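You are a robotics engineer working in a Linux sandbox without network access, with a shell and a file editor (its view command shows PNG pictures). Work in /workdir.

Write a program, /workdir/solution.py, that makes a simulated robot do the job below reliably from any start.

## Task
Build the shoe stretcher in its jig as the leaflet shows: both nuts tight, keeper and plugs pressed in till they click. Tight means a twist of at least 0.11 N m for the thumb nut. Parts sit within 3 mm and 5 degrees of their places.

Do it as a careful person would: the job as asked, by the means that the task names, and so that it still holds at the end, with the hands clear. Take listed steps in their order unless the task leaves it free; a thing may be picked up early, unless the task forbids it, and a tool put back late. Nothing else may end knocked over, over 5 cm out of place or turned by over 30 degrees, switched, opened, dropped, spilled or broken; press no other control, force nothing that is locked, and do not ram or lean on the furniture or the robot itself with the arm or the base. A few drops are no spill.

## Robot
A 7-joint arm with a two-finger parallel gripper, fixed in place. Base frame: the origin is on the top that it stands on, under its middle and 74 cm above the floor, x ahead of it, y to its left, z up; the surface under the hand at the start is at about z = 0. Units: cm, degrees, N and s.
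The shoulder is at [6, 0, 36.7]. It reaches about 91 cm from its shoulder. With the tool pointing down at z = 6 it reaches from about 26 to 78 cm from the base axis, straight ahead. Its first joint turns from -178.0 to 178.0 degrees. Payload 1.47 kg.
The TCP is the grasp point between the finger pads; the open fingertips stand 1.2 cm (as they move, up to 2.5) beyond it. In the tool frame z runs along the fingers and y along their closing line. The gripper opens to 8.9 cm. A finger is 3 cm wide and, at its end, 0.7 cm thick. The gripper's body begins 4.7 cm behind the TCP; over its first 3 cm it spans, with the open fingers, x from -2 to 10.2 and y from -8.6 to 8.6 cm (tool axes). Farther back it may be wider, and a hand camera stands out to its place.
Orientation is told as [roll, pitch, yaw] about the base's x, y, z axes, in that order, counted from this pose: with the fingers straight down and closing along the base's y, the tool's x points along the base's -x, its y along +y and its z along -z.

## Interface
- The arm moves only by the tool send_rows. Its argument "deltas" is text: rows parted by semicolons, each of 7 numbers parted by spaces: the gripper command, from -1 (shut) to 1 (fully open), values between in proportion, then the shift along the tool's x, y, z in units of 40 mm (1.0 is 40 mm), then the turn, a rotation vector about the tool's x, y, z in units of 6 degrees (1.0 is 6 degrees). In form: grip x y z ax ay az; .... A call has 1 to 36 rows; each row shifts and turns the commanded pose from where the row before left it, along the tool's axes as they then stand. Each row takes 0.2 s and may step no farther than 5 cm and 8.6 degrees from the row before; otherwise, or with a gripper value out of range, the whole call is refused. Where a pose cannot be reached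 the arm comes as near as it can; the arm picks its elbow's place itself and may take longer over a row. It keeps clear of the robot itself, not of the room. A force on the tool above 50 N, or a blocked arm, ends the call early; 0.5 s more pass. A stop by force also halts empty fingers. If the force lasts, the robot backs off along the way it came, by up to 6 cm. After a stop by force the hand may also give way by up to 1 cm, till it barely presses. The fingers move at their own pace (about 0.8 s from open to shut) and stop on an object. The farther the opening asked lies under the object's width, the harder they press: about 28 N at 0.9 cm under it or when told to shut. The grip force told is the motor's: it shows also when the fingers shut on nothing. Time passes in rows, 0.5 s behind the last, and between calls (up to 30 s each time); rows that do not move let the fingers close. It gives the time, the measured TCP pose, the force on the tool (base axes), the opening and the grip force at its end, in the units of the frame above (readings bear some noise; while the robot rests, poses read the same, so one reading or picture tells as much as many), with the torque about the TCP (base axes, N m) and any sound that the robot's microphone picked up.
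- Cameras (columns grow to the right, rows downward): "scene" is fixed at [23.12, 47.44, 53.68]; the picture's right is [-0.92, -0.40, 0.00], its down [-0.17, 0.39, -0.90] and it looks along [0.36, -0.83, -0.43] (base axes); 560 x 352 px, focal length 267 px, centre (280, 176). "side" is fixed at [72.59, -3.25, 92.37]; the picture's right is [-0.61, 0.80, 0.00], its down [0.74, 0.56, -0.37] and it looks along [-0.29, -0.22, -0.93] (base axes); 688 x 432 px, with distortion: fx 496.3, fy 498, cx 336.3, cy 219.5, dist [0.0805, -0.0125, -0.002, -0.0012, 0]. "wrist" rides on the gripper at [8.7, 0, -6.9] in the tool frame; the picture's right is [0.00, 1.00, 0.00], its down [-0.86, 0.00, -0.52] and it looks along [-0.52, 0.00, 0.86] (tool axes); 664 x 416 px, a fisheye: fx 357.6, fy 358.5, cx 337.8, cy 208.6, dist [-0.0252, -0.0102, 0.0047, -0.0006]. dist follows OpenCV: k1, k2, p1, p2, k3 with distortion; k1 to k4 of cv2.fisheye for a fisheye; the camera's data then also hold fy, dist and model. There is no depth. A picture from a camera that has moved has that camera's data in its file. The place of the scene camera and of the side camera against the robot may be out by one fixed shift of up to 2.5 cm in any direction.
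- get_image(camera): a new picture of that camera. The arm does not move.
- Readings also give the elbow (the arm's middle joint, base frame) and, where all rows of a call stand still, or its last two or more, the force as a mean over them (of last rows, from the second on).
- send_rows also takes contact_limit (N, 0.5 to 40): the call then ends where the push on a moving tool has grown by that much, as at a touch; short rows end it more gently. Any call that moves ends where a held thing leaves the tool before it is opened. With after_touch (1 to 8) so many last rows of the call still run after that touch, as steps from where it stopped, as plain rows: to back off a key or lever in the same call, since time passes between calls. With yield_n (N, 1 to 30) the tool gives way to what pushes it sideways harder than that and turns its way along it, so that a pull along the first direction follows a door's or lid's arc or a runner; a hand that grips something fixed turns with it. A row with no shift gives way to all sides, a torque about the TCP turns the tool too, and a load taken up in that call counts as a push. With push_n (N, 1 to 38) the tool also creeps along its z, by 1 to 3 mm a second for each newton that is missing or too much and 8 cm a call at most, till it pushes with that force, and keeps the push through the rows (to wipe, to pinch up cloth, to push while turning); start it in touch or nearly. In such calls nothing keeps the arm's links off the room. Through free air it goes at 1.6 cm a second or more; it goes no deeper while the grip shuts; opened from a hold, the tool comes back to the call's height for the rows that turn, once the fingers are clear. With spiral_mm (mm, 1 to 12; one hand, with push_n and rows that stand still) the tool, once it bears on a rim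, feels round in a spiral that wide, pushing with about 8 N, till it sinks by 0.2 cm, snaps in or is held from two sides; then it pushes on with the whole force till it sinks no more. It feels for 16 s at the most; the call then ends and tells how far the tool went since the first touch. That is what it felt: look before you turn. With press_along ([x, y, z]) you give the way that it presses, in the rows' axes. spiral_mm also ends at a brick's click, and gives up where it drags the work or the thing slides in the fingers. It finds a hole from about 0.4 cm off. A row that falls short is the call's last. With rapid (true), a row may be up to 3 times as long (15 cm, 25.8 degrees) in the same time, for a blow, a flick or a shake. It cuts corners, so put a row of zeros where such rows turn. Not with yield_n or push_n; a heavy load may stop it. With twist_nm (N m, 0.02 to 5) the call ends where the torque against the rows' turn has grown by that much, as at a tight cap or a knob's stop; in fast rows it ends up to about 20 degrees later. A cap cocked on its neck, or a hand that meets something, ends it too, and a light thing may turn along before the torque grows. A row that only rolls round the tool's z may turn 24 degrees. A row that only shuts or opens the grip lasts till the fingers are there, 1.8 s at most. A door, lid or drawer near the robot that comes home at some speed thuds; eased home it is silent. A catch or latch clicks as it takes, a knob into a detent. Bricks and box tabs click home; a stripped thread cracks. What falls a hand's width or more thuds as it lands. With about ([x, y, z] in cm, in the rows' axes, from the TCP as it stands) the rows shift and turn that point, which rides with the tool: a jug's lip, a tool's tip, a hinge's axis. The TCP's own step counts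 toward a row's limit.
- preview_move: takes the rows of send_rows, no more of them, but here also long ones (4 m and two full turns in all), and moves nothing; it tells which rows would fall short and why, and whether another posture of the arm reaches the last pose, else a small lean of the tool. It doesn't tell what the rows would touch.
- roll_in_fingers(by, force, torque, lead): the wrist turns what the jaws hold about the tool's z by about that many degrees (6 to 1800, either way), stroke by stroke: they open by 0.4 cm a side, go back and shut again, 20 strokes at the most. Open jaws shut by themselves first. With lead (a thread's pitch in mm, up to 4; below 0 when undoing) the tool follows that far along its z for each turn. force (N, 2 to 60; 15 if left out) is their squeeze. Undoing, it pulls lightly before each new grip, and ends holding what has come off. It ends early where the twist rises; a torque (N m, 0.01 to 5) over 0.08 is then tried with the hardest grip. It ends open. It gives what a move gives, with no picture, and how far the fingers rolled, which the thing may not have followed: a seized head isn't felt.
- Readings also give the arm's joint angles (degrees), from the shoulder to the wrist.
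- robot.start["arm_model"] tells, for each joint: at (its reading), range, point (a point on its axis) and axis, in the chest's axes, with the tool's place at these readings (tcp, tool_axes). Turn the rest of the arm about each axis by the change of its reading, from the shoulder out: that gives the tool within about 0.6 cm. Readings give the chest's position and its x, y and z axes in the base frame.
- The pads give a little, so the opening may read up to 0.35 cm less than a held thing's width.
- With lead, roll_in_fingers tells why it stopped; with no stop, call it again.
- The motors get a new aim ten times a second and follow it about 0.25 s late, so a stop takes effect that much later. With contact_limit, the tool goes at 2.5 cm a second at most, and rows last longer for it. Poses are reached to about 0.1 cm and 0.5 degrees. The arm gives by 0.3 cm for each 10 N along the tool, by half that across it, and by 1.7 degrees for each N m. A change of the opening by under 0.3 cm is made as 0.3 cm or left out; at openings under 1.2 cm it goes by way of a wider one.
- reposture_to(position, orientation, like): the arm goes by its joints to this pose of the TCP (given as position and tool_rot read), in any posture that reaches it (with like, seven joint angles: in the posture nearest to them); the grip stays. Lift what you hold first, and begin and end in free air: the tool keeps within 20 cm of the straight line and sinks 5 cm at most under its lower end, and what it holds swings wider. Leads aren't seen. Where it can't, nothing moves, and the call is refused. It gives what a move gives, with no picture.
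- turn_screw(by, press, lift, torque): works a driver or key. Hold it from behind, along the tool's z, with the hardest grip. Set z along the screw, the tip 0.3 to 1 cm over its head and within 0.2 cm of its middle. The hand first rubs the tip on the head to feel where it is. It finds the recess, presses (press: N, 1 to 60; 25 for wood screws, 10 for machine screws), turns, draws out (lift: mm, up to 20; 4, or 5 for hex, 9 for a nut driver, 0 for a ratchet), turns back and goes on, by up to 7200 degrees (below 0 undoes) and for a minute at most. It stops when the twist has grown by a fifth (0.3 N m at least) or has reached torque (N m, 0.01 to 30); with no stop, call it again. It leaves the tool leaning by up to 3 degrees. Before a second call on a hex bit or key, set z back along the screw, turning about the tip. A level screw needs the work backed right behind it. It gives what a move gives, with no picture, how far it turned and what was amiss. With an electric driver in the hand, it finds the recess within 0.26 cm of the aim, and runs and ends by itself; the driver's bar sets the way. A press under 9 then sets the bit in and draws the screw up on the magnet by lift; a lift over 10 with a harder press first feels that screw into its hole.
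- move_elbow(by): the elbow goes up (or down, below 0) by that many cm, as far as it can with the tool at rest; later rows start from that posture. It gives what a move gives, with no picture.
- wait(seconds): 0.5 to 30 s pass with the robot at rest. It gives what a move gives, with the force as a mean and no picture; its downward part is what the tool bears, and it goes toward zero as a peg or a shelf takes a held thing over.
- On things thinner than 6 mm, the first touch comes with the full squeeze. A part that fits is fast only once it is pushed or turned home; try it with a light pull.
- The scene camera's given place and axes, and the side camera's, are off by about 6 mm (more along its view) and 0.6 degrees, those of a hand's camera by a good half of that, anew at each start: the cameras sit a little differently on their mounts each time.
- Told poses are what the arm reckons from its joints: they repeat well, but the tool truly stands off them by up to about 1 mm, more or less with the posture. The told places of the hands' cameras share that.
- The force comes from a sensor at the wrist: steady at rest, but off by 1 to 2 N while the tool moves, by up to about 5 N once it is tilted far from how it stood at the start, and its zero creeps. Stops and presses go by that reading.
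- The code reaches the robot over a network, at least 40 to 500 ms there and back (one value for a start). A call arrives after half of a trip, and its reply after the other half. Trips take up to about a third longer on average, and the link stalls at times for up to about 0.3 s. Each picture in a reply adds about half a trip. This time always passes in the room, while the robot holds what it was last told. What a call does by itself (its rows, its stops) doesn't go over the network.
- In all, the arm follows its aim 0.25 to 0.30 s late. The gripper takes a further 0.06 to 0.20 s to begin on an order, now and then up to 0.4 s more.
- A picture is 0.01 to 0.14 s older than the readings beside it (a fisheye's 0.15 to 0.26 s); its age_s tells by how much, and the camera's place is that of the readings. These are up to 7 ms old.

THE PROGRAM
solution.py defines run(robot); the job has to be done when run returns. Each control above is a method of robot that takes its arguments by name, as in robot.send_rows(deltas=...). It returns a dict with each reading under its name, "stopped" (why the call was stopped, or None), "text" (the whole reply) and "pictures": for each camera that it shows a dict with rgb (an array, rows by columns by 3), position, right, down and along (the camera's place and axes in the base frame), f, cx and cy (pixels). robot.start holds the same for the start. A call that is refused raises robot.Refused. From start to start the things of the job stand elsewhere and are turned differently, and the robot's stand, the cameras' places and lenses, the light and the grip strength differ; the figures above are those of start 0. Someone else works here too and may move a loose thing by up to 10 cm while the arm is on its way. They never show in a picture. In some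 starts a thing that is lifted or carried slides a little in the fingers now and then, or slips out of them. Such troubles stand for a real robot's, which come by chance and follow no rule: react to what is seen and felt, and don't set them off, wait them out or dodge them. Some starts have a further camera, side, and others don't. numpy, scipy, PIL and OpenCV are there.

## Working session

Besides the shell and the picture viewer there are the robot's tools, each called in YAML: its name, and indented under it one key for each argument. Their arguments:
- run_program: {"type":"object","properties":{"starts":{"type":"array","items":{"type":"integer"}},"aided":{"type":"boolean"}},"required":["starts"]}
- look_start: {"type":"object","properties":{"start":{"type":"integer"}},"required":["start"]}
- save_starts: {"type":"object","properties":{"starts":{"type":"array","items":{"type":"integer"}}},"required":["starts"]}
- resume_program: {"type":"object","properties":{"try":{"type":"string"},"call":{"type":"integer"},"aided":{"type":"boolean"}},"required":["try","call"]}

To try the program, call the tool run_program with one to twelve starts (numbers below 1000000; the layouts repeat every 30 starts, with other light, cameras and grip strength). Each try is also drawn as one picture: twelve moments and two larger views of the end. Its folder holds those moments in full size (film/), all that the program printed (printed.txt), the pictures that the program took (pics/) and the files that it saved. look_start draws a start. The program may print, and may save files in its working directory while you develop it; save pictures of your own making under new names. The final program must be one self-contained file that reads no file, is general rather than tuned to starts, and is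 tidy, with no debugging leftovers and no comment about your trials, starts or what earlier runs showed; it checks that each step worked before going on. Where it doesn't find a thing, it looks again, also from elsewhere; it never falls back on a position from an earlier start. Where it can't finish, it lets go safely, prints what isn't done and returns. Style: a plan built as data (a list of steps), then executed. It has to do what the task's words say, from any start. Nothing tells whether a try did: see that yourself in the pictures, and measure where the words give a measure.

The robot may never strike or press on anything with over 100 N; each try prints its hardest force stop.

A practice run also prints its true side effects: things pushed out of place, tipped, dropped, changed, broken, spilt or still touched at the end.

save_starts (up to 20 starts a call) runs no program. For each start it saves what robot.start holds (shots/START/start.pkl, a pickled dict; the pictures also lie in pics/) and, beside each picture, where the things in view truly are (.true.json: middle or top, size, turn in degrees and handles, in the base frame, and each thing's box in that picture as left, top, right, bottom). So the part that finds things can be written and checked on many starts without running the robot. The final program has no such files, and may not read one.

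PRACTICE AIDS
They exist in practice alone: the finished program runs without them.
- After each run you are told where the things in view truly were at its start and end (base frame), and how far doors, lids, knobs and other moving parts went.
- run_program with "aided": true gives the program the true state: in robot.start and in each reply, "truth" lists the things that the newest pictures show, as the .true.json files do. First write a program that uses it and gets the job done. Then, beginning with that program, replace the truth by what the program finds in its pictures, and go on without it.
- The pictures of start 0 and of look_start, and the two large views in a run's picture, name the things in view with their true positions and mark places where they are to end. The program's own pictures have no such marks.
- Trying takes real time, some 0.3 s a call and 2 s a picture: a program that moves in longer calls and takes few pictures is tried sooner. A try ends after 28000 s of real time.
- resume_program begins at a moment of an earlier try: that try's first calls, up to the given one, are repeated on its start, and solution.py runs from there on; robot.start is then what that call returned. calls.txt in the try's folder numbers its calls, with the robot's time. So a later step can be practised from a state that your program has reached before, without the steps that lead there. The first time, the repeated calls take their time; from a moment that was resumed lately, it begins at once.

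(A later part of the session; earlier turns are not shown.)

```bash
cd /workdir/dev; cat src/80_build.py
```

```text
# ---------------------------------------------------------------- the plan

@dataclass
class Step:
    """One part to fit. `seat` gives its place from the poses of the `carriers`: the jig or earlier steps' parts.

    Heights over the seat: the part meets its guides at `entry` and is safely in them at `caught`.
    The fingers must have room at one of `drops`, the lower the better.
    """
    name: str
    shape: Shape
    carriers: tuple
    seat: callable
    finish: str
    entry: float
    caught: float
    drops: tuple = (0.0,)


def at(x, y, z):
    return lambda carrier: flat(*apply(carrier, (x, y, z)), yaw_of(carrier))


def spindle_seat(left, right, heel):
    middle = (apply(left, TOES[1].holes[1]) + apply(right, TOES[-1].holes[1])) / 2
    ahead = middle - heel[:3, 3]
    return flat(*middle[:2], POCKET_FLOOR + 3.38, math.atan2(ahead[1], ahead[0])) @ flat(-9.97, 0)


def link_seat(left, right):
    a, b = apply(left, (5.55, -0.5, 2.78)), apply(right, (5.55, 0.5, 2.78))
    return flat(*(a + b) / 2, math.atan2(b[0] - a[0], a[1] - b[1]))


JIG, LEFT, RIGHT, BACK = 'jig', 'left toe half', 'right toe half', 'heel block'
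PLAN = [
    Step(LEFT, TOES[1], (JIG,), at(6.75, 2.7, POCKET_FLOOR), 'lay', 0.4, 0.24),
    Step(RIGHT, TOES[-1], (JIG,), at(6.75, -2.7, POCKET_FLOOR), 'lay', 0.4, 0.24),
    Step(BACK, HEEL, (JIG,), at(-12.78, 0, POCKET_FLOOR), 'lay', 0.4, 0.24),
    Step('spindle', SPINDLE, (LEFT, RIGHT, BACK), spindle_seat, 'lay', 2.7, 0.35),
    Step('keeper', KEEPER, (BACK,), at(0.9, 0, 3.72), 'press', 0.95, 0.7, (-0.08, 0.4)),
    Step('toe link', LINK, (LEFT, RIGHT), link_seat, 'lay', 1.55, 0.9, (0.4,)),
    Step('left nut', NUT, (LEFT,), at(5.55, -0.5, 3.18), 'screw', 1.15, 0.75, (0.35,)),
    Step('right nut', NUT, (RIGHT,), at(5.55, 0.5, 3.18), 'screw', 1.15, 0.75, (0.35,)),
    Step('left instep plug', PLUG, (LEFT,), at(-3.03, -0.49, 3.3), 'press', 0.9, 0.72, (-0.14, 0.35)),
    Step('right instep plug', PLUG, (RIGHT,), at(-3.03, 0.49, 3.3), 'press', 0.9, 0.72, (-0.14, 0.35)),
    Step('left front plug', PLUG, (LEFT,), at(2.17, -0.1, 1.9), 'press', 0.9, 0.72, (-0.14, 0.35)),
    Step('right front plug', PLUG, (RIGHT,), at(2.17, 0.1, 1.9), 'press', 0.9, 0.72, (-0.14, 0.35)),
]
ATTEMPTS = 7
TAPS = box(*[np.linspace(-0.48, 0.48, 25)] * 2, [0])
TAP_PUSH, TAP_REACH = 11.0, 0.12
HELD_PUSH, HARDEST_PUSH = 30.0, 44.0
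NUT_TORQUE, NUT_LEAD, NUT_TRAVEL = 0.18, 0.75, 0.45
KNOB_DOWN = pose((-5.85, 0, 1.95), turn(Y * rad(-12))) @ flat(5.85, 0)  # from the spindle's seat: its rod just over the heel


def way_in(step, seat):
    """The stations on a part's way down to just over its guides, each as the motion that takes it there from its seat.

    A knob that belongs under the robot's plate comes in low, from the side.
    """
    points = apply(seat, step.shape.points)
    if step.shape is SPINDLE and under_plate(points):
        low = seat @ KNOB_DOWN @ inv(seat)
        for aside in (shifted(low, side * length * seat[:3, 1]) for length in range(3, 20) for side in (1, -1)):
            if not under_plate(apply(aside, points), 2.5):
                return np.array([shifted(aside, Z * 1.5), aside, low, pose(Z * 1.3)])
    return pose([Z * (step.entry + over) for over in (1.7, 1.0, 0.45)])


# ---------------------------------------------------------------- handling things

def squared(held, grip):
    """A thing's pose in the tool's frame once the jaws have centred it and turned it square to them."""
    if grip.around is None:
        across = held[:3, :3] @ grip.across
        swing = np.cross(across, Y * np.sign(across[1]))
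    else:
        around = held[:3, :3] @ grip.around
        swing = np.cross(around, unit(around * (1, 0, 1)))
    centre = apply(held, grip.centre)
    return pose(centre * (1, 0, 1), turn(swing)) @ shifted(held, -centre)


class Handler:
    """Picks things up and sets them down. `held` is the pose of `thing` in the tool's frame."""

    def __init__(self, robot):
        self.hand = Hand(robot)
        self.scout = Scout(self.hand)
        self.thing = self.grasp = self.held = None
        self.troubled = []

    @property
    def bench(self):
        return self.scout.bench

    def troubles_at(self, thing):
        return sum(np.linalg.norm(thing.middle - point) < 1.5 for point in self.troubled)

    def take(self, thing, grasp):
        hand, shape, self.thing, self.grasp = self.hand, thing.shape, thing, grasp
        hand.travel(shifted(grasp.pick, Z * 3.0), grasp.q_pick, self.bench.heights(), grasp.opening)
        seen, agreed = fit(shape.outlined if tilt_of(thing.pose) > rad(20) else shape, thing.pose, [hand.look()],
                           np.r_[0.06, 0.06, 0.02, 0.002, 0.002, 0.005], (0.3, 0.2, 0.12))
        if agreed < 0.3 and not self.troubles_at(thing):
            raise Trouble('the %s is no longer where it was' % shape.name)
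        if agreed >= 0.3:
            grasp.pick, thing.pose = seen @ inv(thing.pose) @ grasp.pick, seen
        hand.follow([shifted(grasp.pick, Z * 1.5)], 1.0)
        if not hand.follow([grasp.pick], 0.5, contact_limit=6) and gap(hand.pose, grasp.pick)[0] > 0.3:
            raise Trouble('the fingers do not come down round the %s' % shape.name)
        hand.set_opening(0)
        if not -0.55 < hand.opening - grasp.grip.width < 0.25:
            hand.set_opening(grasp.opening)
            raise Trouble('the fingers missed the %s' % shape.name)
        self.held = squared(inv(hand.pose) @ thing.pose, grasp.grip)
        hand.load, hand.gripped = apply(self.held, shape.points), hand.opening
        hand.rise(2.0, 1.0)

    def look_in_hand(self):
        """Measures the held thing, which may have slid in the fingers; gives the picture, with the thing left out."""
        view, shape = self.hand.look(), self.thing.shape.outlined
        swing = 0.005 if shape.size > 3.5 else 0.03
        firm, slid = (fit(shape, view.hand @ self.held, [view], spread, reaches, view.hand[:3, :3]) for spread, reaches in (
            (np.r_[0.05, 0.02, 0.05, 0.003, swing, 0.003], (0.3, 0.2, 0.12)),
            (np.r_[0.25, 0.02, 0.4, 0.003, 0.2, 0.003], (0.9, 0.6, 0.4, 0.3, 0.2, 0.12))))
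        T = slid[0] if slid[1] > firm[1] + 0.1 else firm[0]
        self.held = inv(view.hand) @ T
        self.hand.load = apply(self.held, shape.points)
        view.cover([apply(T, piece) for piece, _ in shape.pieces])
        return view

    def let_go(self, opening):
        self.thing.pose = self.hand.pose @ self.held
        self.hand.set_opening(opening)

    def set_down(self, put, q, opening):
        self.hand.travel(shifted(put, Z * 1.8), q, self.bench.heights(self.thing))
        self.hand.touch(shifted(put, -Z * 0.25), 4)
        self.let_go(opening)
        if abs(put[2, 1]) > 0.6:  # the thing rests on the lower finger
            self.hand.follow([self.hand.aim @ pose(-Z * 3.0)], 0.4)
        self.hand.rise(3.0)

    def put_aside(self, thing, next_grasp=None, waiting=()):
        """Lays a freshly measured thing on the free table, more upright if it can, and so that `next_grasp` is a good one.

        If it can't be taken, it is slid into the open, or its nearest neighbour is laid aside in its stead.
        """
        chain, heights, now = self.hand.chain, self.bench.heights(thing), tilt_of(thing.pose)
        as_it_is = min(map(tipped, thing.shape.rests), key=lambda rest: abs(tilt_of(rest) - now) - 0.02 * rest[2] @ thing.pose[2, :3])
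        for attitude in [lay for lay in map(tipped, thing.shape.lays) if tilt_of(lay) < now - rad(20)] + [as_it_is]:
            goals, choices = lay_bys(self.bench, thing, attitude, chain.shoulder), []
            ready = next_grasp and tilt_of(attitude) < rad(60 if thing.shape.size < 3.5 else 10)
            while len(goals) and len(choices) < 7:
                grasp = choose_grasp(chain, heights, thing, goals, rough=True)
                if grasp is None:
                    break
                goal = grasp.put @ inv(grasp.pick) @ thing.pose
                later = getattr(next_grasp(goal), 'cost', 99.0) if ready else 0.0
                choices.append((grasp.cost + later, grasp))
                axis = 2 if thing.shape.round else 0
                goals = goals[(goals[:, :3, axis] @ goal[:3, axis] < 0.95) & (later > 2.0)]
            if choices:
                grasp = min(choices, key=lambda choice: choice[0])[1]
                self.take(thing, grasp)
                self.set_down(grasp.put, grasp.q_put, grasp.release)
                return
        if self.nudge(thing):
            return
        apart = {other: other.distance(np.concatenate(thing.pieces())).min() for other in self.bench.movable(thing, *waiting)}
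        if min(apart.values(), default=np.inf) > 16:
            raise Trouble('no way to take the %s' % thing.shape.name)
        other = min(apart, key=apart.get)
        if self.scout.inspect(other):
            self.put_aside(other, waiting=(thing, *waiting))

    def nudge(self, thing):
        """Slides a hemmed-in small thing into the open with the shut fingertips; tells whether there is a way to."""
        hand, bench, self.thing = self.hand, self.bench, thing
        push = thing.shape.size < 3.5 and choose_nudge(hand.chain, bench.heights(thing), thing, yaw_of(bench.jig))
        if push:
            tool, q, shift = push
            hand.travel(shifted(tool, Z * 3.0), q, bench.heights(), 0.0)
            if not hand.touch(tool, 6, 0.5) or gap(hand.pose, tool)[0] < 0.3:
                hand.touch(shifted(hand.aim, shift), 10, 0.5)
            thing.pose = shifted(thing.pose, (hand.pose - tool)[:3, 3] * (1, 1, 0))
            hand.follow([shifted(hand.aim, -0.3 * unit(shift))])
            hand.rise(3.0)
        return bool(push)

    def way_out(self):
        """The pose and posture in which to be rid of the held thing: at a lay-by if the fingers have room, else where it lay."""
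        grasp, chain, heights = self.grasp, self.hand.chain, self.bench.heights(self.thing)
        puts = lay_bys(self.bench, self.thing, (grasp.put @ self.held)[:3, :3], chain.shoulder).reshape(-1, 4, 4) @ inv(self.held)
        puts = puts[heights.room(apply(puts, finger_points(grasp.opening))) > 0.05]
        if len(puts):
            q, costs = arm_cost(chain, puts, grasp.grip.width, heights)
            best = np.argmin(costs + lean_cost(puts[:, 2]))
            if np.isfinite(costs[best]):
                return puts[best], q[best]
        return grasp.pick, grasp.q_pick

    def free_hand(self):
        """Sets what the hand holds down on the free table, or else where it is, and lifts the hand."""
        hand = self.hand
        try:
            hand.rise(3.5)
            if hand.gripped:
                self.set_down(*self.way_out(), self.grasp.opening)
        except Trouble:
            if hand.gripped:
                hand.gripped = 0.0
                hand.touch(shifted(hand.aim, -Z * hand.aim[2, 3]), 4)
                self.let_go(hand.opening + 0.8)
                hand.rise(3.5)

    def recover(self):
        """After a trouble: frees the hand, forgets where the thing in work was, and looks round there and where it happened."""
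        places = [self.hand.pose[:3, 3] * (1, 1, 0)]
        self.free_hand()
        bench, thing, self.thing = self.bench, self.thing, None
        if thing and thing in bench.things and not thing.fitted:
            self.troubled.append(thing.middle)
            bench.things.remove(thing)
            places = np.array([thing.middle * (1, 1, 0)] + places)
            for spot in places[thinned(places, 8.0)]:
                views = self.scout.pictures(spot, 2, (30, 36, 43), (25, 15, 35, 45))
                bench.notice_big(views)
                bench.notice_small(views, spot, 12)


# ---------------------------------------------------------------- doing the steps

class Builder(Handler):
    """Carries out the plan's steps. `fitted` holds each step's part from when it is in its guides."""

    def __init__(self, robot):
        super().__init__(robot)
        self.fitted = {}

    def seat(self, step):
        return step.seat(*(self.bench.jig if name == JIG else self.fitted[name].pose for name in step.carriers))

    def remeasure(self, names, views, shift):
        """Refines the poses of the jig or of wooden parts in their pockets, which may have moved by about `shift`."""
        for name in names:
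            if name == JIG:
                self.bench.jig = fit_jig(views, self.bench.jig, (0.2, 0.12))
            else:
                part = self.fitted[name]
                T = fit(self.bench.exposed(part), part.pose, views, shift * np.r_[1, 1, 0.7, 1e-3, 1e-3, 0.06], (0.3, 0.2, 0.12))[0]
                part.pose = flat(*T[:2, 3], POCKET_FLOOR, yaw_of(T))

    def grasp_for(self, step, thing, *ignored):
        heights, seat = self.bench.heights(thing, *ignored), self.seat(step)
        goals, via = equivalents(step.shape, seat), [motion for motion in way_in(step, seat) if tilt_of(motion) > 0.01]
        grasps = [choose_grasp(self.hand.chain, heights, thing, goals, drop=drop, lean=rad(40), via=via) for drop in step.drops]
        return min(filter(None, grasps), key=lambda grasp: grasp.cost + 1.5 * grasp.drop, default=None)

    def litter(self, step):
        """Loose parts that are in a step's way: all that lie on the jig while the big parts go in, later those on the seat."""
        seat = Thing(step.shape, self.seat(step))
        return [thing for thing in self.bench.on_jig() if thing.shape is not step.shape and self.troubles_at(thing) < 2
                and (step.shape.size > 3.5 or seat.distance(thing.middle) < thing.shape.size)]

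    def prepare(self, step):
        """Clears what is in the way and brings the step's part where it can be taken; gives the part and the grasp."""
        for _ in range(12):
            litter = self.litter(step)
            if litter:
                if self.scout.inspect(litter[0]) and litter[0] in self.litter(step):
                    self.put_aside(litter[0])
                continue
            thing = self.scout.find(step.shape, lambda things: min(things, key=self.troubles_at))
            if self.troubles_at(thing) % 3 == 2 and thing.shape is not LINK and self.nudge(thing):
                continue
            grasp = self.grasp_for(step, thing)
            if grasp:
                return thing, grasp
            others = self.bench.movable(thing)
            grasp = self.grasp_for(step, thing, *others)
            if grasp:
                points = apply(np.array([grasp.pick, grasp.put]), np.r_[finger_points(grasp.opening), body_points(grasp.opening)])
                other = min(others, key=lambda other: other.distance(points.reshape(-1, 3)).min())
                if self.scout.inspect(other):
                    self.put_aside(other, waiting=(thing,))
            else:
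                self.put_aside(thing, lambda goal: self.grasp_for(step, Thing(thing.shape, goal), thing))
        raise Trouble('the %s cannot be got at' % step.name)

    def slide_in(self, step, put):
        """Lowers a big part, and feels round with it if it stops short; tells whether it is in its guides."""
        hand = self.hand
        hand.touch(shifted(put, -Z * 0.25))
        if hand.pose[2, 3] - put[2, 3] > step.caught:
            hand.feel_round()
        return hand.pose[2, 3] - put[2, 3] < step.caught + 0.05

    def tap_in(self, step, put):
        """Pushes a small part down at the likeliest spot round its place, then at the next, till it sinks into its guides."""
        hand, touches, ends = self.hand, [], []
        nearby = np.linalg.norm(TAPS[:, None] - TAPS, axis=2) < TAP_REACH + 0.03
        sunk, safe = 0.0, step.caught - 0.1
        for _ in range(12):
            chance = np.exp(-0.5 * (TAPS ** 2).sum(1) / 0.16 ** 2)
            for end in ends:
                chance[np.linalg.norm((TAPS - end)[:, :2], axis=1) < TAP_REACH] *= 10 if end[2] < sunk else 0.1
            spot = shifted(put, TAPS[(nearby @ chance).argmax()])
            hand.follow([shifted(spot, Z * (max(touches, default=step.entry) + 0.4))], 0.5)
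            hand.touch(shifted(spot, -Z * 0.25), step=0.15)
            touches.append(hand.pose[2, 3] - put[2, 3])
            if not safe < touches[-1] < step.entry + 0.5:
                return touches[-1] <= safe
            ends.append(hand.bear_down(TAP_PUSH, put[2, 3] + safe)[1] - put[:3, 3])
            sunk = max(np.percentile(touches, 70) - 0.55 * (step.entry - step.caught), safe)
            if ends[-1][2] < sunk or hand.clicked:
                return True
            hand.rise(0.5)
        return False

    def insert(self, step):
        """Brings the held part into its guides; gives the tool's pose for the part in its seat."""
        hand = self.hand
        start = way_in(step, self.seat(step))[0] @ self.grasp.put
        hand.travel(start, hand.chain.solve(start[None], self.grasp.q_put)[0][0], self.bench.heights(self.thing))
        for _ in range(3):
            self.remeasure(step.carriers, [self.look_in_hand()], 0.08)
            seat = self.seat(step)
            put = nearest_like(step.shape, seat, hand.pose @ self.held) @ inv(self.held)
            if gap(put, self.grasp.put)[1] > rad(25):
                raise Trouble('the %s has turned in the fingers' % step.name)
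            way = way_in(step, seat) @ put
            hand.follow(way[1:], 0.7, rad(3))
            if (self.slide_in if step.shape.size > 3.5 else self.tap_in)(step, put):
                return put
            hand.rise(0.6)
            hand.follow(way[::-1], 1.0, rad(3))
        raise Trouble('the %s does not go into its place' % step.name)

    def place(self, step):
        """Fetches a step's part and leaves it in its guides, pressed in if that is asked and the fingers have room."""
        self.take(*self.prepare(step))
        put = self.insert(step)
        if step.finish == 'press':
            reached = self.hand.bear_down(HELD_PUSH, put[2, 3] + self.grasp.drop - 0.02)[1]
            if not self.hand.clicked and reached[2] - put[2, 3] > step.caught:
                raise Trouble('the %s does not enter its holes' % step.name)
        self.let_go(self.grasp.release)
        self.thing.fitted, self.fitted[step.name] = True, self.thing
        self.thing.home = step.finish == 'lay' or step.finish == 'press' and self.hand.clicked
        self.hand.rise(3.0)

    def press(self, step, part):
        """Presses a part that stands in its holes with the shut fingertips; tells whether it is felt to be home."""
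        hand, seat = self.hand, self.seat(step)
        top = np.r_[part.middle[:2], seat[2, 3] + step.shape.points[:, 2].max()]
        tool, q = choose_push(hand.chain, self.bench.heights(part), top, seat[:3, 1])
        hand.travel(shifted(tool, Z * 2.4), q, self.bench.heights())
        hand.set_opening(0)
        hand.touch(shifted(tool, -Z * 0.35))
        part.presses, proud, home = part.presses + 1, hand.pose[2, 3] - tool[2, 3], False
        if proud < step.entry + 0.05:
            load = hand.bear_down(HARDEST_PUSH, tool[2, 3] - 0.4)[0]
            home = hand.clicked or load > HARDEST_PUSH - 5 and proud < 0.2
        hand.rise(3.0)
        return home

    def screw(self, step, part):
        """Runs a nut that stands on its stud down, and tells whether it is tight."""
        hand, seat, grip = self.hand, self.seat(step), NUT.grips[0]
        height = np.clip(part.middle[2] - 0.5 - seat[2, 3], 0, NUT_TRAVEL)
        point = np.r_[part.middle[:2], seat[2, 3] + 0.2 + tip_depth(grip.width)]
        tools = pose(point, hand_axes(HEADINGS))
        q, costs = arm_cost(hand.chain, tools, grip.width, self.bench.heights())
        best = (costs + abs(q[:, 6])).argmin()
        hand.travel(shifted(tools[best], Z * 3.0), q[best], self.bench.heights(), grip.width + 1.2)
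        stops = 0
        for _ in range(7):
            upright = pose(point + Z * height, hand_axes(yaw_of(hand.pose @ pose(rotation=DOWN))))
            hand.follow([upright], 0.5, contact_limit=6)
            rolled, tight = hand.roll(720, NUT_TORQUE, NUT_LEAD)
            height = max(height - 0.1 * NUT_LEAD * rolled / 360, 0)
            stops = stops + 1 if tight and rolled < 30 else int(tight)
            if stops == 2 or not (rolled or tight):
                break
        hand.rise(3.0)
        hand.unwind()
        return stops == 2

    def in_seat(self, step, like, views):
        """Measures a step's part near its seat: its pose, the seat's, whether it is in its guides, and whether it is down."""
        self.remeasure([name for name in step.carriers if name != JIG], views, 0.15)
        shape, big = step.shape, step.shape.size > 3.5
        seat = nearest_like(shape, self.seat(step), like)
        T, agreed = fit(shape, seat, views, np.r_[0.5, 0.5, 0.5, [0.02 if big else 0.1] * 3])
        off = apply(T, shape.centre) - apply(seat, shape.centre)
        return T, seat, agreed > 0.45 and np.linalg.norm(off[:2]) < 0.3 and gap(T, seat)[1] < rad(4 if big else 12), off[2] < 0.27

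    def check(self, step):
        """Looks at a step's part, and raises Trouble unless it is home in its seat."""
        part, views = self.fitted[step.name], []
        for distances, slants in (((18, 22, 27), (35, 25, 45)), ((24, 28, 32), (45, 20, 55))):
            views += self.scout.pictures(part.middle, 2, np.add(distances, step.shape.size / 2), slants)
            T, seat, guided, down = self.in_seat(step, part.pose, views)
            if guided and down and part.home:
                part.pose = flat(*T[:2, 3], POCKET_FLOOR, yaw_of(T)) if step.shape in LEAST_SCORE else seat
                return
            if guided and not part.home:
                break
        if part.home and step.finish != 'lay' and not guided:
            return
        part.pose, part.home, self.thing = T, False, part
        if not guided or step.finish == 'lay' or part.presses >= 2:
            part.fitted, part.presses = False, 0
            del self.fitted[step.name]
        raise Trouble('the %s is not home' % step.name)

    def adopt(self, step):
        """Looks whether a missing part already stands in its guides; if so, notes it as fitted."""
        seat = self.seat(step)
        views = self.scout.pictures(apply(seat, step.shape.centre), 3, np.add((20, 24, 28), step.shape.size / 2), (35, 25, 45))
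        T, _, guided, _ = self.in_seat(step, seat, views)
        if guided:
            self.fitted[step.name] = Thing(step.shape, T, fitted=True, home=step.finish == 'lay')
            self.bench.things.append(self.fitted[step.name])
        return guided

    def do(self, step):
        try:
            if step.name not in self.fitted:
                self.place(step)
        except Missing:
            if not self.adopt(step):
                raise
        part = self.fitted[step.name]
        if not part.home:
            part.home = {'press': self.press, 'screw': self.screw}[step.finish](step, part)
        self.check(step)

    def persist(self, action):
        """Tries an action until it works; gives the last trouble if it never does."""
        for _ in range(ATTEMPTS):
            try:
                return action()
            except (Trouble, self.hand.robot.Refused) as trouble:
                last = trouble
            with suppress(Trouble, self.hand.robot.Refused):
                self.recover()
        return last


def run(robot):
    builder, left = Builder(robot), list(PLAN)
    trouble = builder.persist(builder.scout.survey)
    while left and not trouble:
        trouble = builder.persist(lambda: builder.do(left[0]))
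        left = left if trouble else left[1:]
    builder.free_hand()
    builder.hand.rise(6.0)
    if trouble:
        print('Stopped: %s. Not done: %s.' % (trouble, ', '.join(step.name for step in left)))
    else:
        print('The shoe stretcher is built.')
```

```bash
cd /workdir/dev; cat src/70_eye.py src/55_bench.py; cat debug.py
```

```text
# ---------------------------------------------------------------- looking for things

SEARCH_SPOTS = [(-25, 8), (0, 8), (25, 8), (22, -17), (-24, -16), (-32, 28), (32, 28), (0, -19), (-44, 4), (0, 18)]
UNDER_PLATE = np.array([(11, 19, 3), (11, -10, 3), (-2, 19, 3), (-2, -10, 3), (11, 5, 3)], float)


class Scout:
    """Takes pictures with the hand's camera and keeps the bench's record up to date."""

    def __init__(self, hand):
        self.hand, self.bench, self.dismissed = hand, None, []

    def peer(self, point, heights, distances, slants, others=()):
        """A picture of a point, from the first distance and slant if possible, and from another side than `others`."""
        hand = self.hand
        tools = np.concatenate([hand.camera_poses(point, distance, rad(slants), HEADINGS) for distance in distances])
        costs = np.repeat(0.25 * np.arange(len(distances)), len(tools) // len(distances))
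        costs += np.tile(0.3 * np.arange(len(slants)), len(tools) // len(slants))
        eyes = apply(tools, [CAMERA_MOUNT[:3, 3]])[:, 0]
        for other in others:
            along = unit(eyes - point) @ unit(other.eye - point)
            costs += 4 * np.maximum(along - np.cos(rad(1.1 * slants[0] + 10)), 0)
        q, reached = hand.chain.solve(tools)
        costs += 0.08 * abs(q - hand.joints).sum(1) + 2.0 * ~in_sight(heights, point, eyes, 1.6) + 2 * np.maximum(abs(q[:, 6]) - 2.5, 0)
        costs += 2 * np.maximum(-q[:, 1], 0) + (1.5 * ~in_sight(self.bench.ground, point, eyes, 0.5) if self.bench else 0)
        costs += 5 * behind_stand(eyes[:, None], point + ring(3.0, 1.0, 6)).mean(1)
        free = np.flatnonzero(reached)
        free = free[hand.clearance(tools[free], q[free], heights, FULL_OPENING) > 1.5] if len(free) else free
        best = free[np.argsort(costs[free])]
        for plan, k in [(hand.route, k) for k in best[:6]] + [(hand.detour, k) for k in best[:1]]:
            if plan(tools[k], q[k], heights) is not None:
                hand.travel(tools[k], q[k], heights, FULL_OPENING)
                return hand.look()
        return None

    def pictures(self, point, count, distances, slants, heights=None):
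        views, heights = [], heights or self.bench.heights()
        for _ in range(count):
            view = self.peer(point, heights, distances, slants, views)
            views += [view] if view else []
        return views

    def overview(self, point, heights=None):
        return self.pictures(point, 1, (43, 48, 36), (0, 10, 20, 30, 40, 50), heights)

    def peek(self, point):
        return self.pictures(point, 2, (26, 30, 22), (55, 45, 65, 35))

    def survey(self):
        """Finds the jig, the board and the leaflet, sets the camera right, and notes what lies about."""
        hand, unknown = self.hand, Heights(27.5).plus(robot_stand())
        hand.rise(max(32 - hand.pose[2, 3], 0.5))
        views, jig, ahead = [], None, hand.chain.azimuth(hand.pose)
        for swing in (0, -0.8, 0.8, -1.6, 1.6, 0.4, -0.4):
            if jig is None:
                views += self.overview(hand.chain.shoulder * (1, 1, 0) + 45 * turn(Z * (ahead + swing))[:, 0], unknown)
                jig = spot_jig(views)
        if jig is None:
            raise Trouble('the jig is not to be seen')
        unknown.add(apply(jig, WALL))
        for x, y in SEARCH_SPOTS[:3]:
            views += self.overview(apply(jig, (x, y, 0)), unknown)
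        jig = calibrate(views, jig, hand.lens)
        board = find_fixture(BOARD, jig, views, np.arange(0, 14, 0.7), np.arange(12, 19, 0.5))
        leaflet = find_fixture(LEAFLET, jig, views, np.arange(-12, 8, 1.0), np.arange(20, 30, 0.5))
        if board is None or leaflet is None:
            raise Trouble('the parts board or the leaflet is not to be seen')
        cautious = Bench(jig, board, leaflet).fixtures
        cautious.cells = np.maximum(cautious.cells, 5.5)
        close = self.pictures(apply(jig, (0, 0, JIG_TOP)), 2, (21, 24, 28), (20, 10, 30), cautious)
        views += close
        self.bench = Bench(calibrate(views, jig, hand.lens), board, leaflet)
        hand.lens.greys = self.bench.greys()
        self.bench.notice_big(views)
        self.bench.notice_small(views)

    def inspect(self, thing):
        """Measures a loose thing from close by and tells whether it is there; forgets it if not."""
        bench, point = self.bench, thing.middle

        def near(points):
            return thing.distance(points) < 2.5

        if thing.shape is SPINDLE:
            views = self.pictures(point, 2, (24, 28, 34), (30, 20, 40, 50))
            T, score = find_spindle(views, near) if views else (None, 0)
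            shape, found = SPINDLE, score > 0.35
        elif thing.shape in LEAST_SCORE:
            views = self.pictures(point, 2, (20, 24, 30), (25, 15, 35, 45, 55))
            kin = [HEEL] if thing.shape is HEEL else [toe for toe in TOES.values() if all(t.shape is not toe for t in bench.things if t.fitted)]
            score, shape, T = (views and find_by_holes(kin, views, bench.floor, near) or [(0, thing.shape, None)])[0]
            found = score > LEAST_SCORE[shape]
            if not found and find_by_outline(thing.shape, point, views, bench.woodwork(thing))[1] > 0.55:
                views += self.pictures(point, 3, (21, 25, 30), (52, 42, 32))
                shape, (T, score) = thing.shape, find_by_outline(thing.shape, point, views, bench.woodwork(thing))
                found = score > 0.72
        else:
            slants = (30, 20, 40, 50) if thing.shape is LINK else (57, 48, 38, 28)
            views = self.pictures(point, 2, (16, 19, 23, 28), slants)
            colour = thing.shape.colour
            shape, T, score = find_small(SMALL[colour], point, views, bench.scene(colour), fine=True)
            twins = [other for other in bench.things_at(apply(T, shape.centre)) if other is not thing] if shape else []
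            found = score > 0.4 and not any(other.fitted or other.shape in LEAST_SCORE for other in twins)
            bench.things = [other for other in bench.things if not (found and other in twins)]
        if found:
            for other in bench.loose(shape) if shape in LEAST_SCORE else ():  # there is one toe half of each hand
                other.shape = thing.shape
            T = levelled(shape, T, views, bench.floor) if shape in LEAST_SCORE else settled(shape, T, bench.floor)
            thing.shape, thing.pose, thing.score = shape, T, score
        else:
            bench.things.remove(thing)
        if views:
            bench.notice_small(views, point, thing.shape.size + 5, but=thing)
        return found

    def find(self, shape, choose):
        """A loose thing of this shape, freshly measured. Looks about until it has one."""
        bench = self.bench
        overviews = [(self.overview, apply(bench.jig, (x, y, 0))) for x, y in SEARCH_SPOTS]
        looks = overviews[3:] + overviews[:3] + [(self.peek, spot) for spot in UNDER_PLATE[bench.holds(UNDER_PLATE)]] + overviews[3:]
        while looks:
            doubts = {thing: sum(thing.distance(point) < 0.3 for point in self.dismissed) for thing in bench.loose(shape)}
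            fewest = min(doubts.values(), default=2)
            if fewest < 2 and len(self.dismissed) < 25:
                thing = choose([thing for thing in doubts if doubts[thing] == fewest])
                point = thing.middle
                if self.inspect(thing) and thing.shape is shape:
                    return thing
                self.dismissed.append(point)
                looks.insert(0, (self.overview, point * (1, 1, 0)))
            elif shape in LEAST_SCORE:
                bench.things = [thing for thing in bench.things if thing not in doubts]
            look, spot = looks.pop(0)
            views = look(spot)
            bench.notice_big(views, 1.05 if len(looks) > 7 else 0.6)
            bench.notice_small(views)
        self.dismissed.clear()
        raise Missing('no %s to be found' % shape.name)


# ---------------------------------------------------------------- what is known of the bench

SMALL = {'red': [SLEEVE], 'steel': [LINK], 'brass': [NUT, KEEPER, SPACER], 'black': [PLUG, KNURLED_NUT]}
LEAST_SCORE = {HEEL: 4.8, TOES[1]: 4.4, TOES[-1]: 4.4}


@dataclass(eq=False)
class Thing:
    shape: Shape
    pose: np.ndarray
    score: float = 0.0
    fitted: bool = False
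    home: bool = False
    presses: int = 0

    @property
    def middle(self):
        return apply(self.pose, self.shape.centre)

    def pieces(self, but=()):
        return [apply(self.pose, piece) for k, (piece, _) in enumerate(self.shape.pieces) if k not in but]

    def distance(self, points):
        """How far points lie from the thing's box."""
        local, corners = apply(inv(self.pose), points), self.shape.points
        return np.linalg.norm(local - np.clip(local, corners.min(0), corners.max(0)), axis=-1)

    def covers(self, point):
        """Whether a point lies in the thing or all but on it."""
        local = np.r_[apply(inv(self.pose), point), 1]
        return any((faces @ local).max() < 0.3 for faces in self.shape.faces)


class Bench:
    """The jig, the fixtures round it and the things that lie about."""

    def __init__(self, jig, board, leaflet):
        self.jig, self.board, self.leaflet, self.things = jig, board, leaflet, []
        self.ground = Heights()
        self.ground.add(apply(jig, prism(JIG_OUTLINE, 0, JIG_TOP)))
        for pocket in POCKETS:
            self.ground.add(apply(jig, prism(pocket, 0, 0)), POCKET_FLOOR, sunk=True)
        for piece, _ in BOARD.pieces:
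            self.ground.add(apply(board, piece))
        for hole in BOARD.holes:
            self.ground.add(apply(board, hole + ring(0.45, 0, 8)), 1.0, sunk=True)
        self.fixtures = self.ground.plus(robot_stand() + leaflet_steps(leaflet) + [apply(jig, piece) for piece in NEXT_JOB + [WALL]])

    def greys(self):
        """Pieces that cover the jig's pockets and the leaflet, which in the shade look much like a plug."""
        return ([apply(self.jig, prism(pocket, POCKET_FLOOR, JIG_TOP)) for pocket in POCKETS]
                + [apply(self.leaflet, box((x, x + 3), ys, [0]) @ LEAN.T) for x in range(-21, 21, 3) for ys in ((0, 4), (4, 10))])

    @property
    def floor(self):
        """What a loose thing may rest on."""
        return self.ground.plus(piece for thing in self.things if thing.fitted for piece in thing.pieces())

    def heights(self, *without):
        return self.fixtures.plus(piece for thing in self.things if thing not in without for piece in thing.pieces())

    def exposed(self, thing):
        """A thing's shape with only those marks that no part fitted to it covers."""
        covers = [apply(inv(thing.pose) @ t.pose, t.shape.points) for t in self.things if t.fitted and t.shape not in LEAST_SCORE]

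        def free(point):
            return all(np.linalg.norm(points - point, axis=1).min() > 1.1 for points in covers)

        return replace(thing.shape, holes=[hole for hole in thing.shape.holes if free(hole)],
                       pieces=[(piece, colour if free(piece.mean(0)) else None) for piece, colour in thing.shape.pieces])

    def holds(self, points):
        """Whether points lie in this job's part of the bench."""
        x, y, _ = apply(inv(self.jig), points).T
        along, behind, _ = apply(inv(self.leaflet), points).T
        return (x > -48.5) & (x < 45.5) & (y > -33) & (y < 43) & ((behind < 0) | (abs(along) > 21))

    def loose(self, *shapes):
        return sorted((t for t in self.things if t.shape in shapes and not t.fitted), key=lambda t: -t.score)

    def movable(self, *but):
        """The loose parts of this job."""
        return [thing for thing in self.things if thing.shape.grips and not thing.fitted and thing not in but]

    def on_jig(self):
        """The loose parts that lie on the jig or over it, the biggest first."""
        def over(thing):
            x, y, _ = apply(inv(self.jig) @ thing.pose, thing.shape.points).T
            return ((abs(x) < 16.8) & (abs(y) < 5.8)).any()

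        return sorted(filter(over, self.movable()), key=lambda t: -t.shape.size)

    def things_at(self, point):
        return [thing for thing in self.things if thing.shape not in (SPINDLE, LINK) and thing.covers(point)]

    def scene(self, colour):
        """The surroundings in which to look for loose small things of a colour."""
        others = [thing for thing in self.things if thing.fitted or thing.shape not in SMALL[colour]]
        hidden = [piece for thing in others for piece, (_, own) in zip(thing.pieces(), thing.shape.pieces)
                  if own == colour or own == 'steel' and colour == 'black' or own and thing.shape is SPINDLE]
        return Scene(self.floor, self.heights(*(t for t in self.things if t.shape not in LEAST_SCORE)), hidden)

    def woodwork(self, but=None):
        """The surroundings in which to look for a wooden thing by its outline."""
        others = [thing for thing in self.things if thing is not but and (thing.shape in LEAST_SCORE or thing.shape is SPINDLE)]
        hidden = [piece for thing in others + [Thing(BOARD, self.board)] for piece in thing.pieces()]
        return Scene(self.floor, self.heights(*(thing for thing in self.things if thing not in others)), hidden)

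    def notice_big(self, views, least=1.05):
        """Adds the spindle, the toe halves and the heel block where they are not known and the pictures show them.

        A wooden part that does not show its holes has to score `least` by its outline.
        """
        known = [thing.shape for thing in self.things]
        if not views:
            return
        if SPINDLE not in known:
            T, agreed = find_spindle(views, self.holds)
            if agreed > 0.35:
                self.things.append(Thing(SPINDLE, T, agreed))
        for shapes in ([toe for toe in TOES.values() if toe not in known], [HEEL] * (HEEL not in known)):
            for score, shape, T in find_by_holes(shapes, views, self.floor, self.holds) if shapes else []:
                if score > LEAST_SCORE[shape] and not self.loose(shape) and not self.things_at(apply(T, shape.centre)):
                    self.things.append(Thing(shape, T, score))
        while missing := [shape for shape in LEAST_SCORE if all(thing.shape is not shape for thing in self.things)]:
            scene = self.woodwork()
            spots = timber_spots(views, scene.hidden)
            found = [Thing(shape, *find_by_outline(shape, spot, [view for view in views if view.sees(spot)], scene))
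                     for spot in spots[self.holds(spots)] for shape in missing]
            if all(thing.score < least for thing in found):
                break
            self.things.append(max(found, key=lambda thing: thing.score))

    def notice_small(self, views, centre=None, radius=np.inf, but=None):
        """Renews the loose small things round a centre from the pictures; without a centre, only adds to them."""
        def wanted(points):
            return self.holds(points) & (True if centre is None else np.linalg.norm((points - centre)[:, :2], axis=1) < radius)

        if not views:
            return
        if centre is not None:
            heights, eyes = self.heights(), np.array([view.eye for view in views])
            for thing in self.loose(*sum(SMALL.values(), [])):
                top = thing.middle + Z * 0.5
                if (thing is not but and wanted(top[None])[0] and all(view.sees(top + ring(1.2, 0, 4)).all() for view in views)
                        and in_sight(heights, top, eyes, 1.6).all()):
                    self.things.remove(thing)
        for colour, shapes in SMALL.items():
            for shape, T, agreed in spot_small(shapes, views, self.scene(colour), wanted):
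                middle = apply(T, shape.centre)
                if not self.things_at(middle) and all(np.linalg.norm(t.middle - middle) > 1.3 for t in self.things):
                    self.things.append(Thing(shape, T, agreed))




# ================================================================ DEV ONLY
import pickle, time, traceback, functools, os
np.set_printoptions(precision=2, suppress=True, linewidth=200)
LOG = open('log.txt', 'w'); DATA = dict(views=[], events=[]); STATE = dict(b=None, calls=0, depth=0, t0=time.process_time())
def log(*a): print('  ' * STATE['depth'] + ' '.join(str(x) for x in a), file=LOG, flush=True)
def show_pose(T):
    b = STATE['b'].scout.bench
    P = T if b is None else inv(b.jig) @ T
    return '%s y%.1f t%.1f' % (P[:3, 3], np.degrees(yaw_of(P)), np.degrees(tilt_of(P)))
def brief(x):
    if isinstance(x, np.ndarray): return show_pose(x) if x.shape == (4, 4) else str(x) if x.size < 8 else 'arr%s' % (x.shape,)
    if isinstance(x, Thing): return '<%s %s s%.2f>' % (x.shape.name, show_pose(x.pose), x.score)
    if isinstance(x, (Shape, Step)): return x.name
    if isinstance(x, View): return 'v%d' % x.index
    if isinstance(x, Grasp): return '<grasp c%.2f w%.1f open %.1f/%.1f lean %.0f/%.0f q%s>' % (x.cost, x.grip.width, x.opening, x.release, 180 - np.degrees(tilt_of(x.pick)), 180 - np.degrees(tilt_of(x.put)), np.degrees(x.q_pick).round())
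    if isinstance(x, (list, tuple)): return '(' + ', '.join(brief(v) for v in x) + ')'
    if isinstance(x, (float, np.floating)): return '%.2f' % x
    if isinstance(x, (str, int, bool, type(None), np.bool_)): return str(x)
    return ''
def traced(owner, name, dump=False):
    f = owner[name] if isinstance(owner, dict) else getattr(owner, name)
    @functools.wraps(f)
    def g(*a, **k):
        name == 'choose_grasp' or log('>', name, *[brief(x) if not isinstance(x, (Grasp, np.ndarray)) else '' for x in a], '[call %d, t %.0f]' % (STATE['calls'], STATE['b'].hand.reply['clock']))
        if dump:
            b = STATE['b'].bench
            DATA['events'].append(dict(name=name, view=len(DATA['views']), things=[(t.shape.name, t.shape is TOES[-1], t.pose.copy(), t.fitted, t in a) for t in b.things], jig=b.jig, board=b.board, leaflet=b.leaflet))
        STATE['depth'] += 1
        try: r = f(*a, **k)
        except Trouble as e: log('TROUBLE', e); raise
        finally: STATE['depth'] -= 1
        if name in ('inspect', 'choose_grasp', 'screw', 'press'): log('<', name, brief(r), *[brief(x) + truth_of(x) for x in a if isinstance(x, Thing) and name == 'inspect'])
        return r
    owner.__setitem__(name, g) if isinstance(owner, dict) else setattr(owner, name, g)
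def truth_of(t):
    if not STATE.get('truth'): return ''
    c = apply(t.pose, (t.shape.points.min(0) + t.shape.points.max(0)) / 2)
    u = min(STATE['truth'], key=lambda u: np.linalg.norm(c - u['centre']))
    return ' TRUE %s d%s dyaw %.1f tilt %s' % (u['name'], c - u['centre'], np.degrees(wrap(yaw_of(t.pose) - rad(u['yaw']))), u['tilt'])
_look = Hand.look
def look(self):
    v = _look(self); v.index = len(DATA['views']); d = STATE['last']; STATE['truth'] = d.get('truth')
    p = dict(d['pictures']['wrist']); p['rgb'] = cv2.imencode('.png', np.uint8(p['rgb']))[1]
    DATA['views'].append(dict(tag='', pic=p, hand=v.hand, opening=v.opening, truth=d.get('truth'), joints=self.joints))
    log('view', v.index, 'q', np.degrees(self.joints).round())
    return v
Hand.look = look
_fit = fit
def fit(shape, T, views, *a, **k):
    r = _fit(shape, T, views, *a, **k)
    import sys
    if sys._getframe(1).f_code.co_name not in ('find_small', 'find_by_holes', 'find_spindle', 'fit_spindle', 'levelled', '<listcomp>'):
        log('fit', shape.name, brief(views), 'moved', apply(r[0], shape.centre) - apply(T, shape.centre), np.degrees(turn_of(r[0][:3, :3] @ T[:3, :3].T)), 'agreed %.2f' % r[1], '->', show_pose(r[0]), truth_of(Thing(shape, r[0])).replace(' TRUE ', 'T ') if sys._getframe(1).f_code.co_name != '<genexpr>' else '')
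        DATA['events'].append(dict(name='fit', shape=shape.name, right=shape.name == 'toe half' and shape.centre[1] > 0, views=[v.index for v in views], before=T, after=r[0], by=sys._getframe(1).f_code.co_name))
    return r
class Spy:
    def __init__(self, robot): self.r = robot; self.start = robot.start; self.Refused = robot.Refused
    def __getattr__(self, name):
        def call(**k):
            STATE['calls'] += 1; d = STATE['last'] = getattr(self.r, name)(**k)
            opts = {a: b for a, b in k.items() if a not in ('deltas', 'press_along')}
            extra = [key for key in d if key not in ('position', 'tool_rot', 'ft_force', 'wrist_torque', 'width', 'finger_force', 'joint angles', 'elbow', 'clock', 'stopped', 'text', 'pictures', 'truth', 'chest position', 'chest axes', 'mean force', 'stops so far') and 'joints allow' not in key and 'stopped in' not in key]
            if name != 'get_image' and (opts or d.get('stopped') or extra):
                log('#%d' % STATE['calls'], name, opts if name != 'reposture_to' else '', 'p%s q%s F%s M%s w%.2f' % (d['position'], np.int32(d['joint angles']), d['ft_force'], d['wrist_torque'], d['width']), (d['stopped'] or '').replace("the force on the tool changed by as much as was asked; the commanded pose now lies on the row's line, as far along as the tool got", 'TOUCH').replace('; the commanded pose is now the measured one', ''), {x: d[x] for x in extra} or '',
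                    *[l for l in d['text'].splitlines() if l.split(':')[0] not in d and l.strip() and l != d['stopped'] and 'joints allow' not in l])
            return d
        return call
for n in ('take', 'nudge', 'put_aside', 'recover', 'set_down'): traced(Handler, n)
for n in ('insert', 'press', 'screw', 'check', 'do', 'adopt'): traced(Builder, n)
def after(owner, name, tell):
    f = getattr(owner, name)
    def g(self, *a, **k):
        r = f(self, *a, **k); tell(self, r, *a); return r
    setattr(owner, name, g)
after(Hand, 'touch', lambda h, r, goal, *a: log('touch', r, h.pose[:3, 3] - goal[:3, 3]))
after(Hand, 'feel_round', lambda h, r: log('spiral', h.pose[:3, 3] - STATE['b'].grasp.put[:3, 3]))
after(Hand, 'bear_down', lambda h, r, most, floor: log('pushed %.0f N clicked %s over floor %.2f' % (r[0], h.clicked, r[1][2] - floor) if most > 20 else 'leaned %.0f N %s' % (r[0], r[1] - STATE['b'].put[:3, 3])))
after(Handler, 'look_in_hand', lambda b, r: log('in hand', truth_of(Thing(b.thing.shape, b.hand.pose @ b.held))))
_tap = Builder.tap_in
def tap_in(self, step, put): self.put = put; return _tap(self, step, put)
Builder.tap_in = tap_in
traced(Scout, 'inspect', True); traced(Scout, 'survey'); traced(globals(), 'choose_grasp')
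_fit_jig = fit_jig
def fit_jig(views, jig, *a):
    r = _fit_jig(views, jig, *a); log('jig moved', r[:2, 3] - jig[:2, 3], np.degrees(wrap(yaw_of(r) - yaw_of(jig))).round(2)); return r
_init = Builder.__init__
def init(self, robot): _init(self, robot); STATE['b'] = self
Builder.__init__ = init
for n in ('notice_big', 'notice_small'):
    def wrapn(f, n=n):
        def g(self, *a, **k):
            before = list(self.things); f(self, *a, **k)
            for t in before:
                if t not in self.things: log(n, '-', brief(t))
            for t in self.things:
                if t not in before: log(n, '+', brief(t), truth_of(t) if len(a[0]) < 3 else '')
        return g
    setattr(Bench, n, wrapn(getattr(Bench, n)))
_run = globals().get('main', run)
def run(robot):
    try: _run(Spy(robot))
    except Exception: traceback.print_exc(file=LOG); print('CRASH', traceback.format_exc().splitlines()[-1])
    b = STATE['b']; DATA.update(mount=b.hand.lens.mount, gains=b.hand.lens.gains, arm={k: robot.start[k] for k in ('arm_model', 'chest position')})
    if b.bench: DATA.update(jig=b.bench.jig, board=b.bench.board, leaflet=b.bench.leaflet)
    pickle.dump(DATA, open('data.pkl', 'wb')); log('end calls %d views %d clock %.0f cpu %.0f' % (STATE['calls'], len(DATA['views']), b.hand.reply['clock'], time.process_time() - STATE['t0']))
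```

```bash
cd /workdir/dev; grep -n "do right front plug" ../runs/030_start58/log.txt; awk '/do right front plug/{c++} c>=2' ../runs/030_start58/log.txt | cut -c1-260 | head -120
```

```text
(no output)
```

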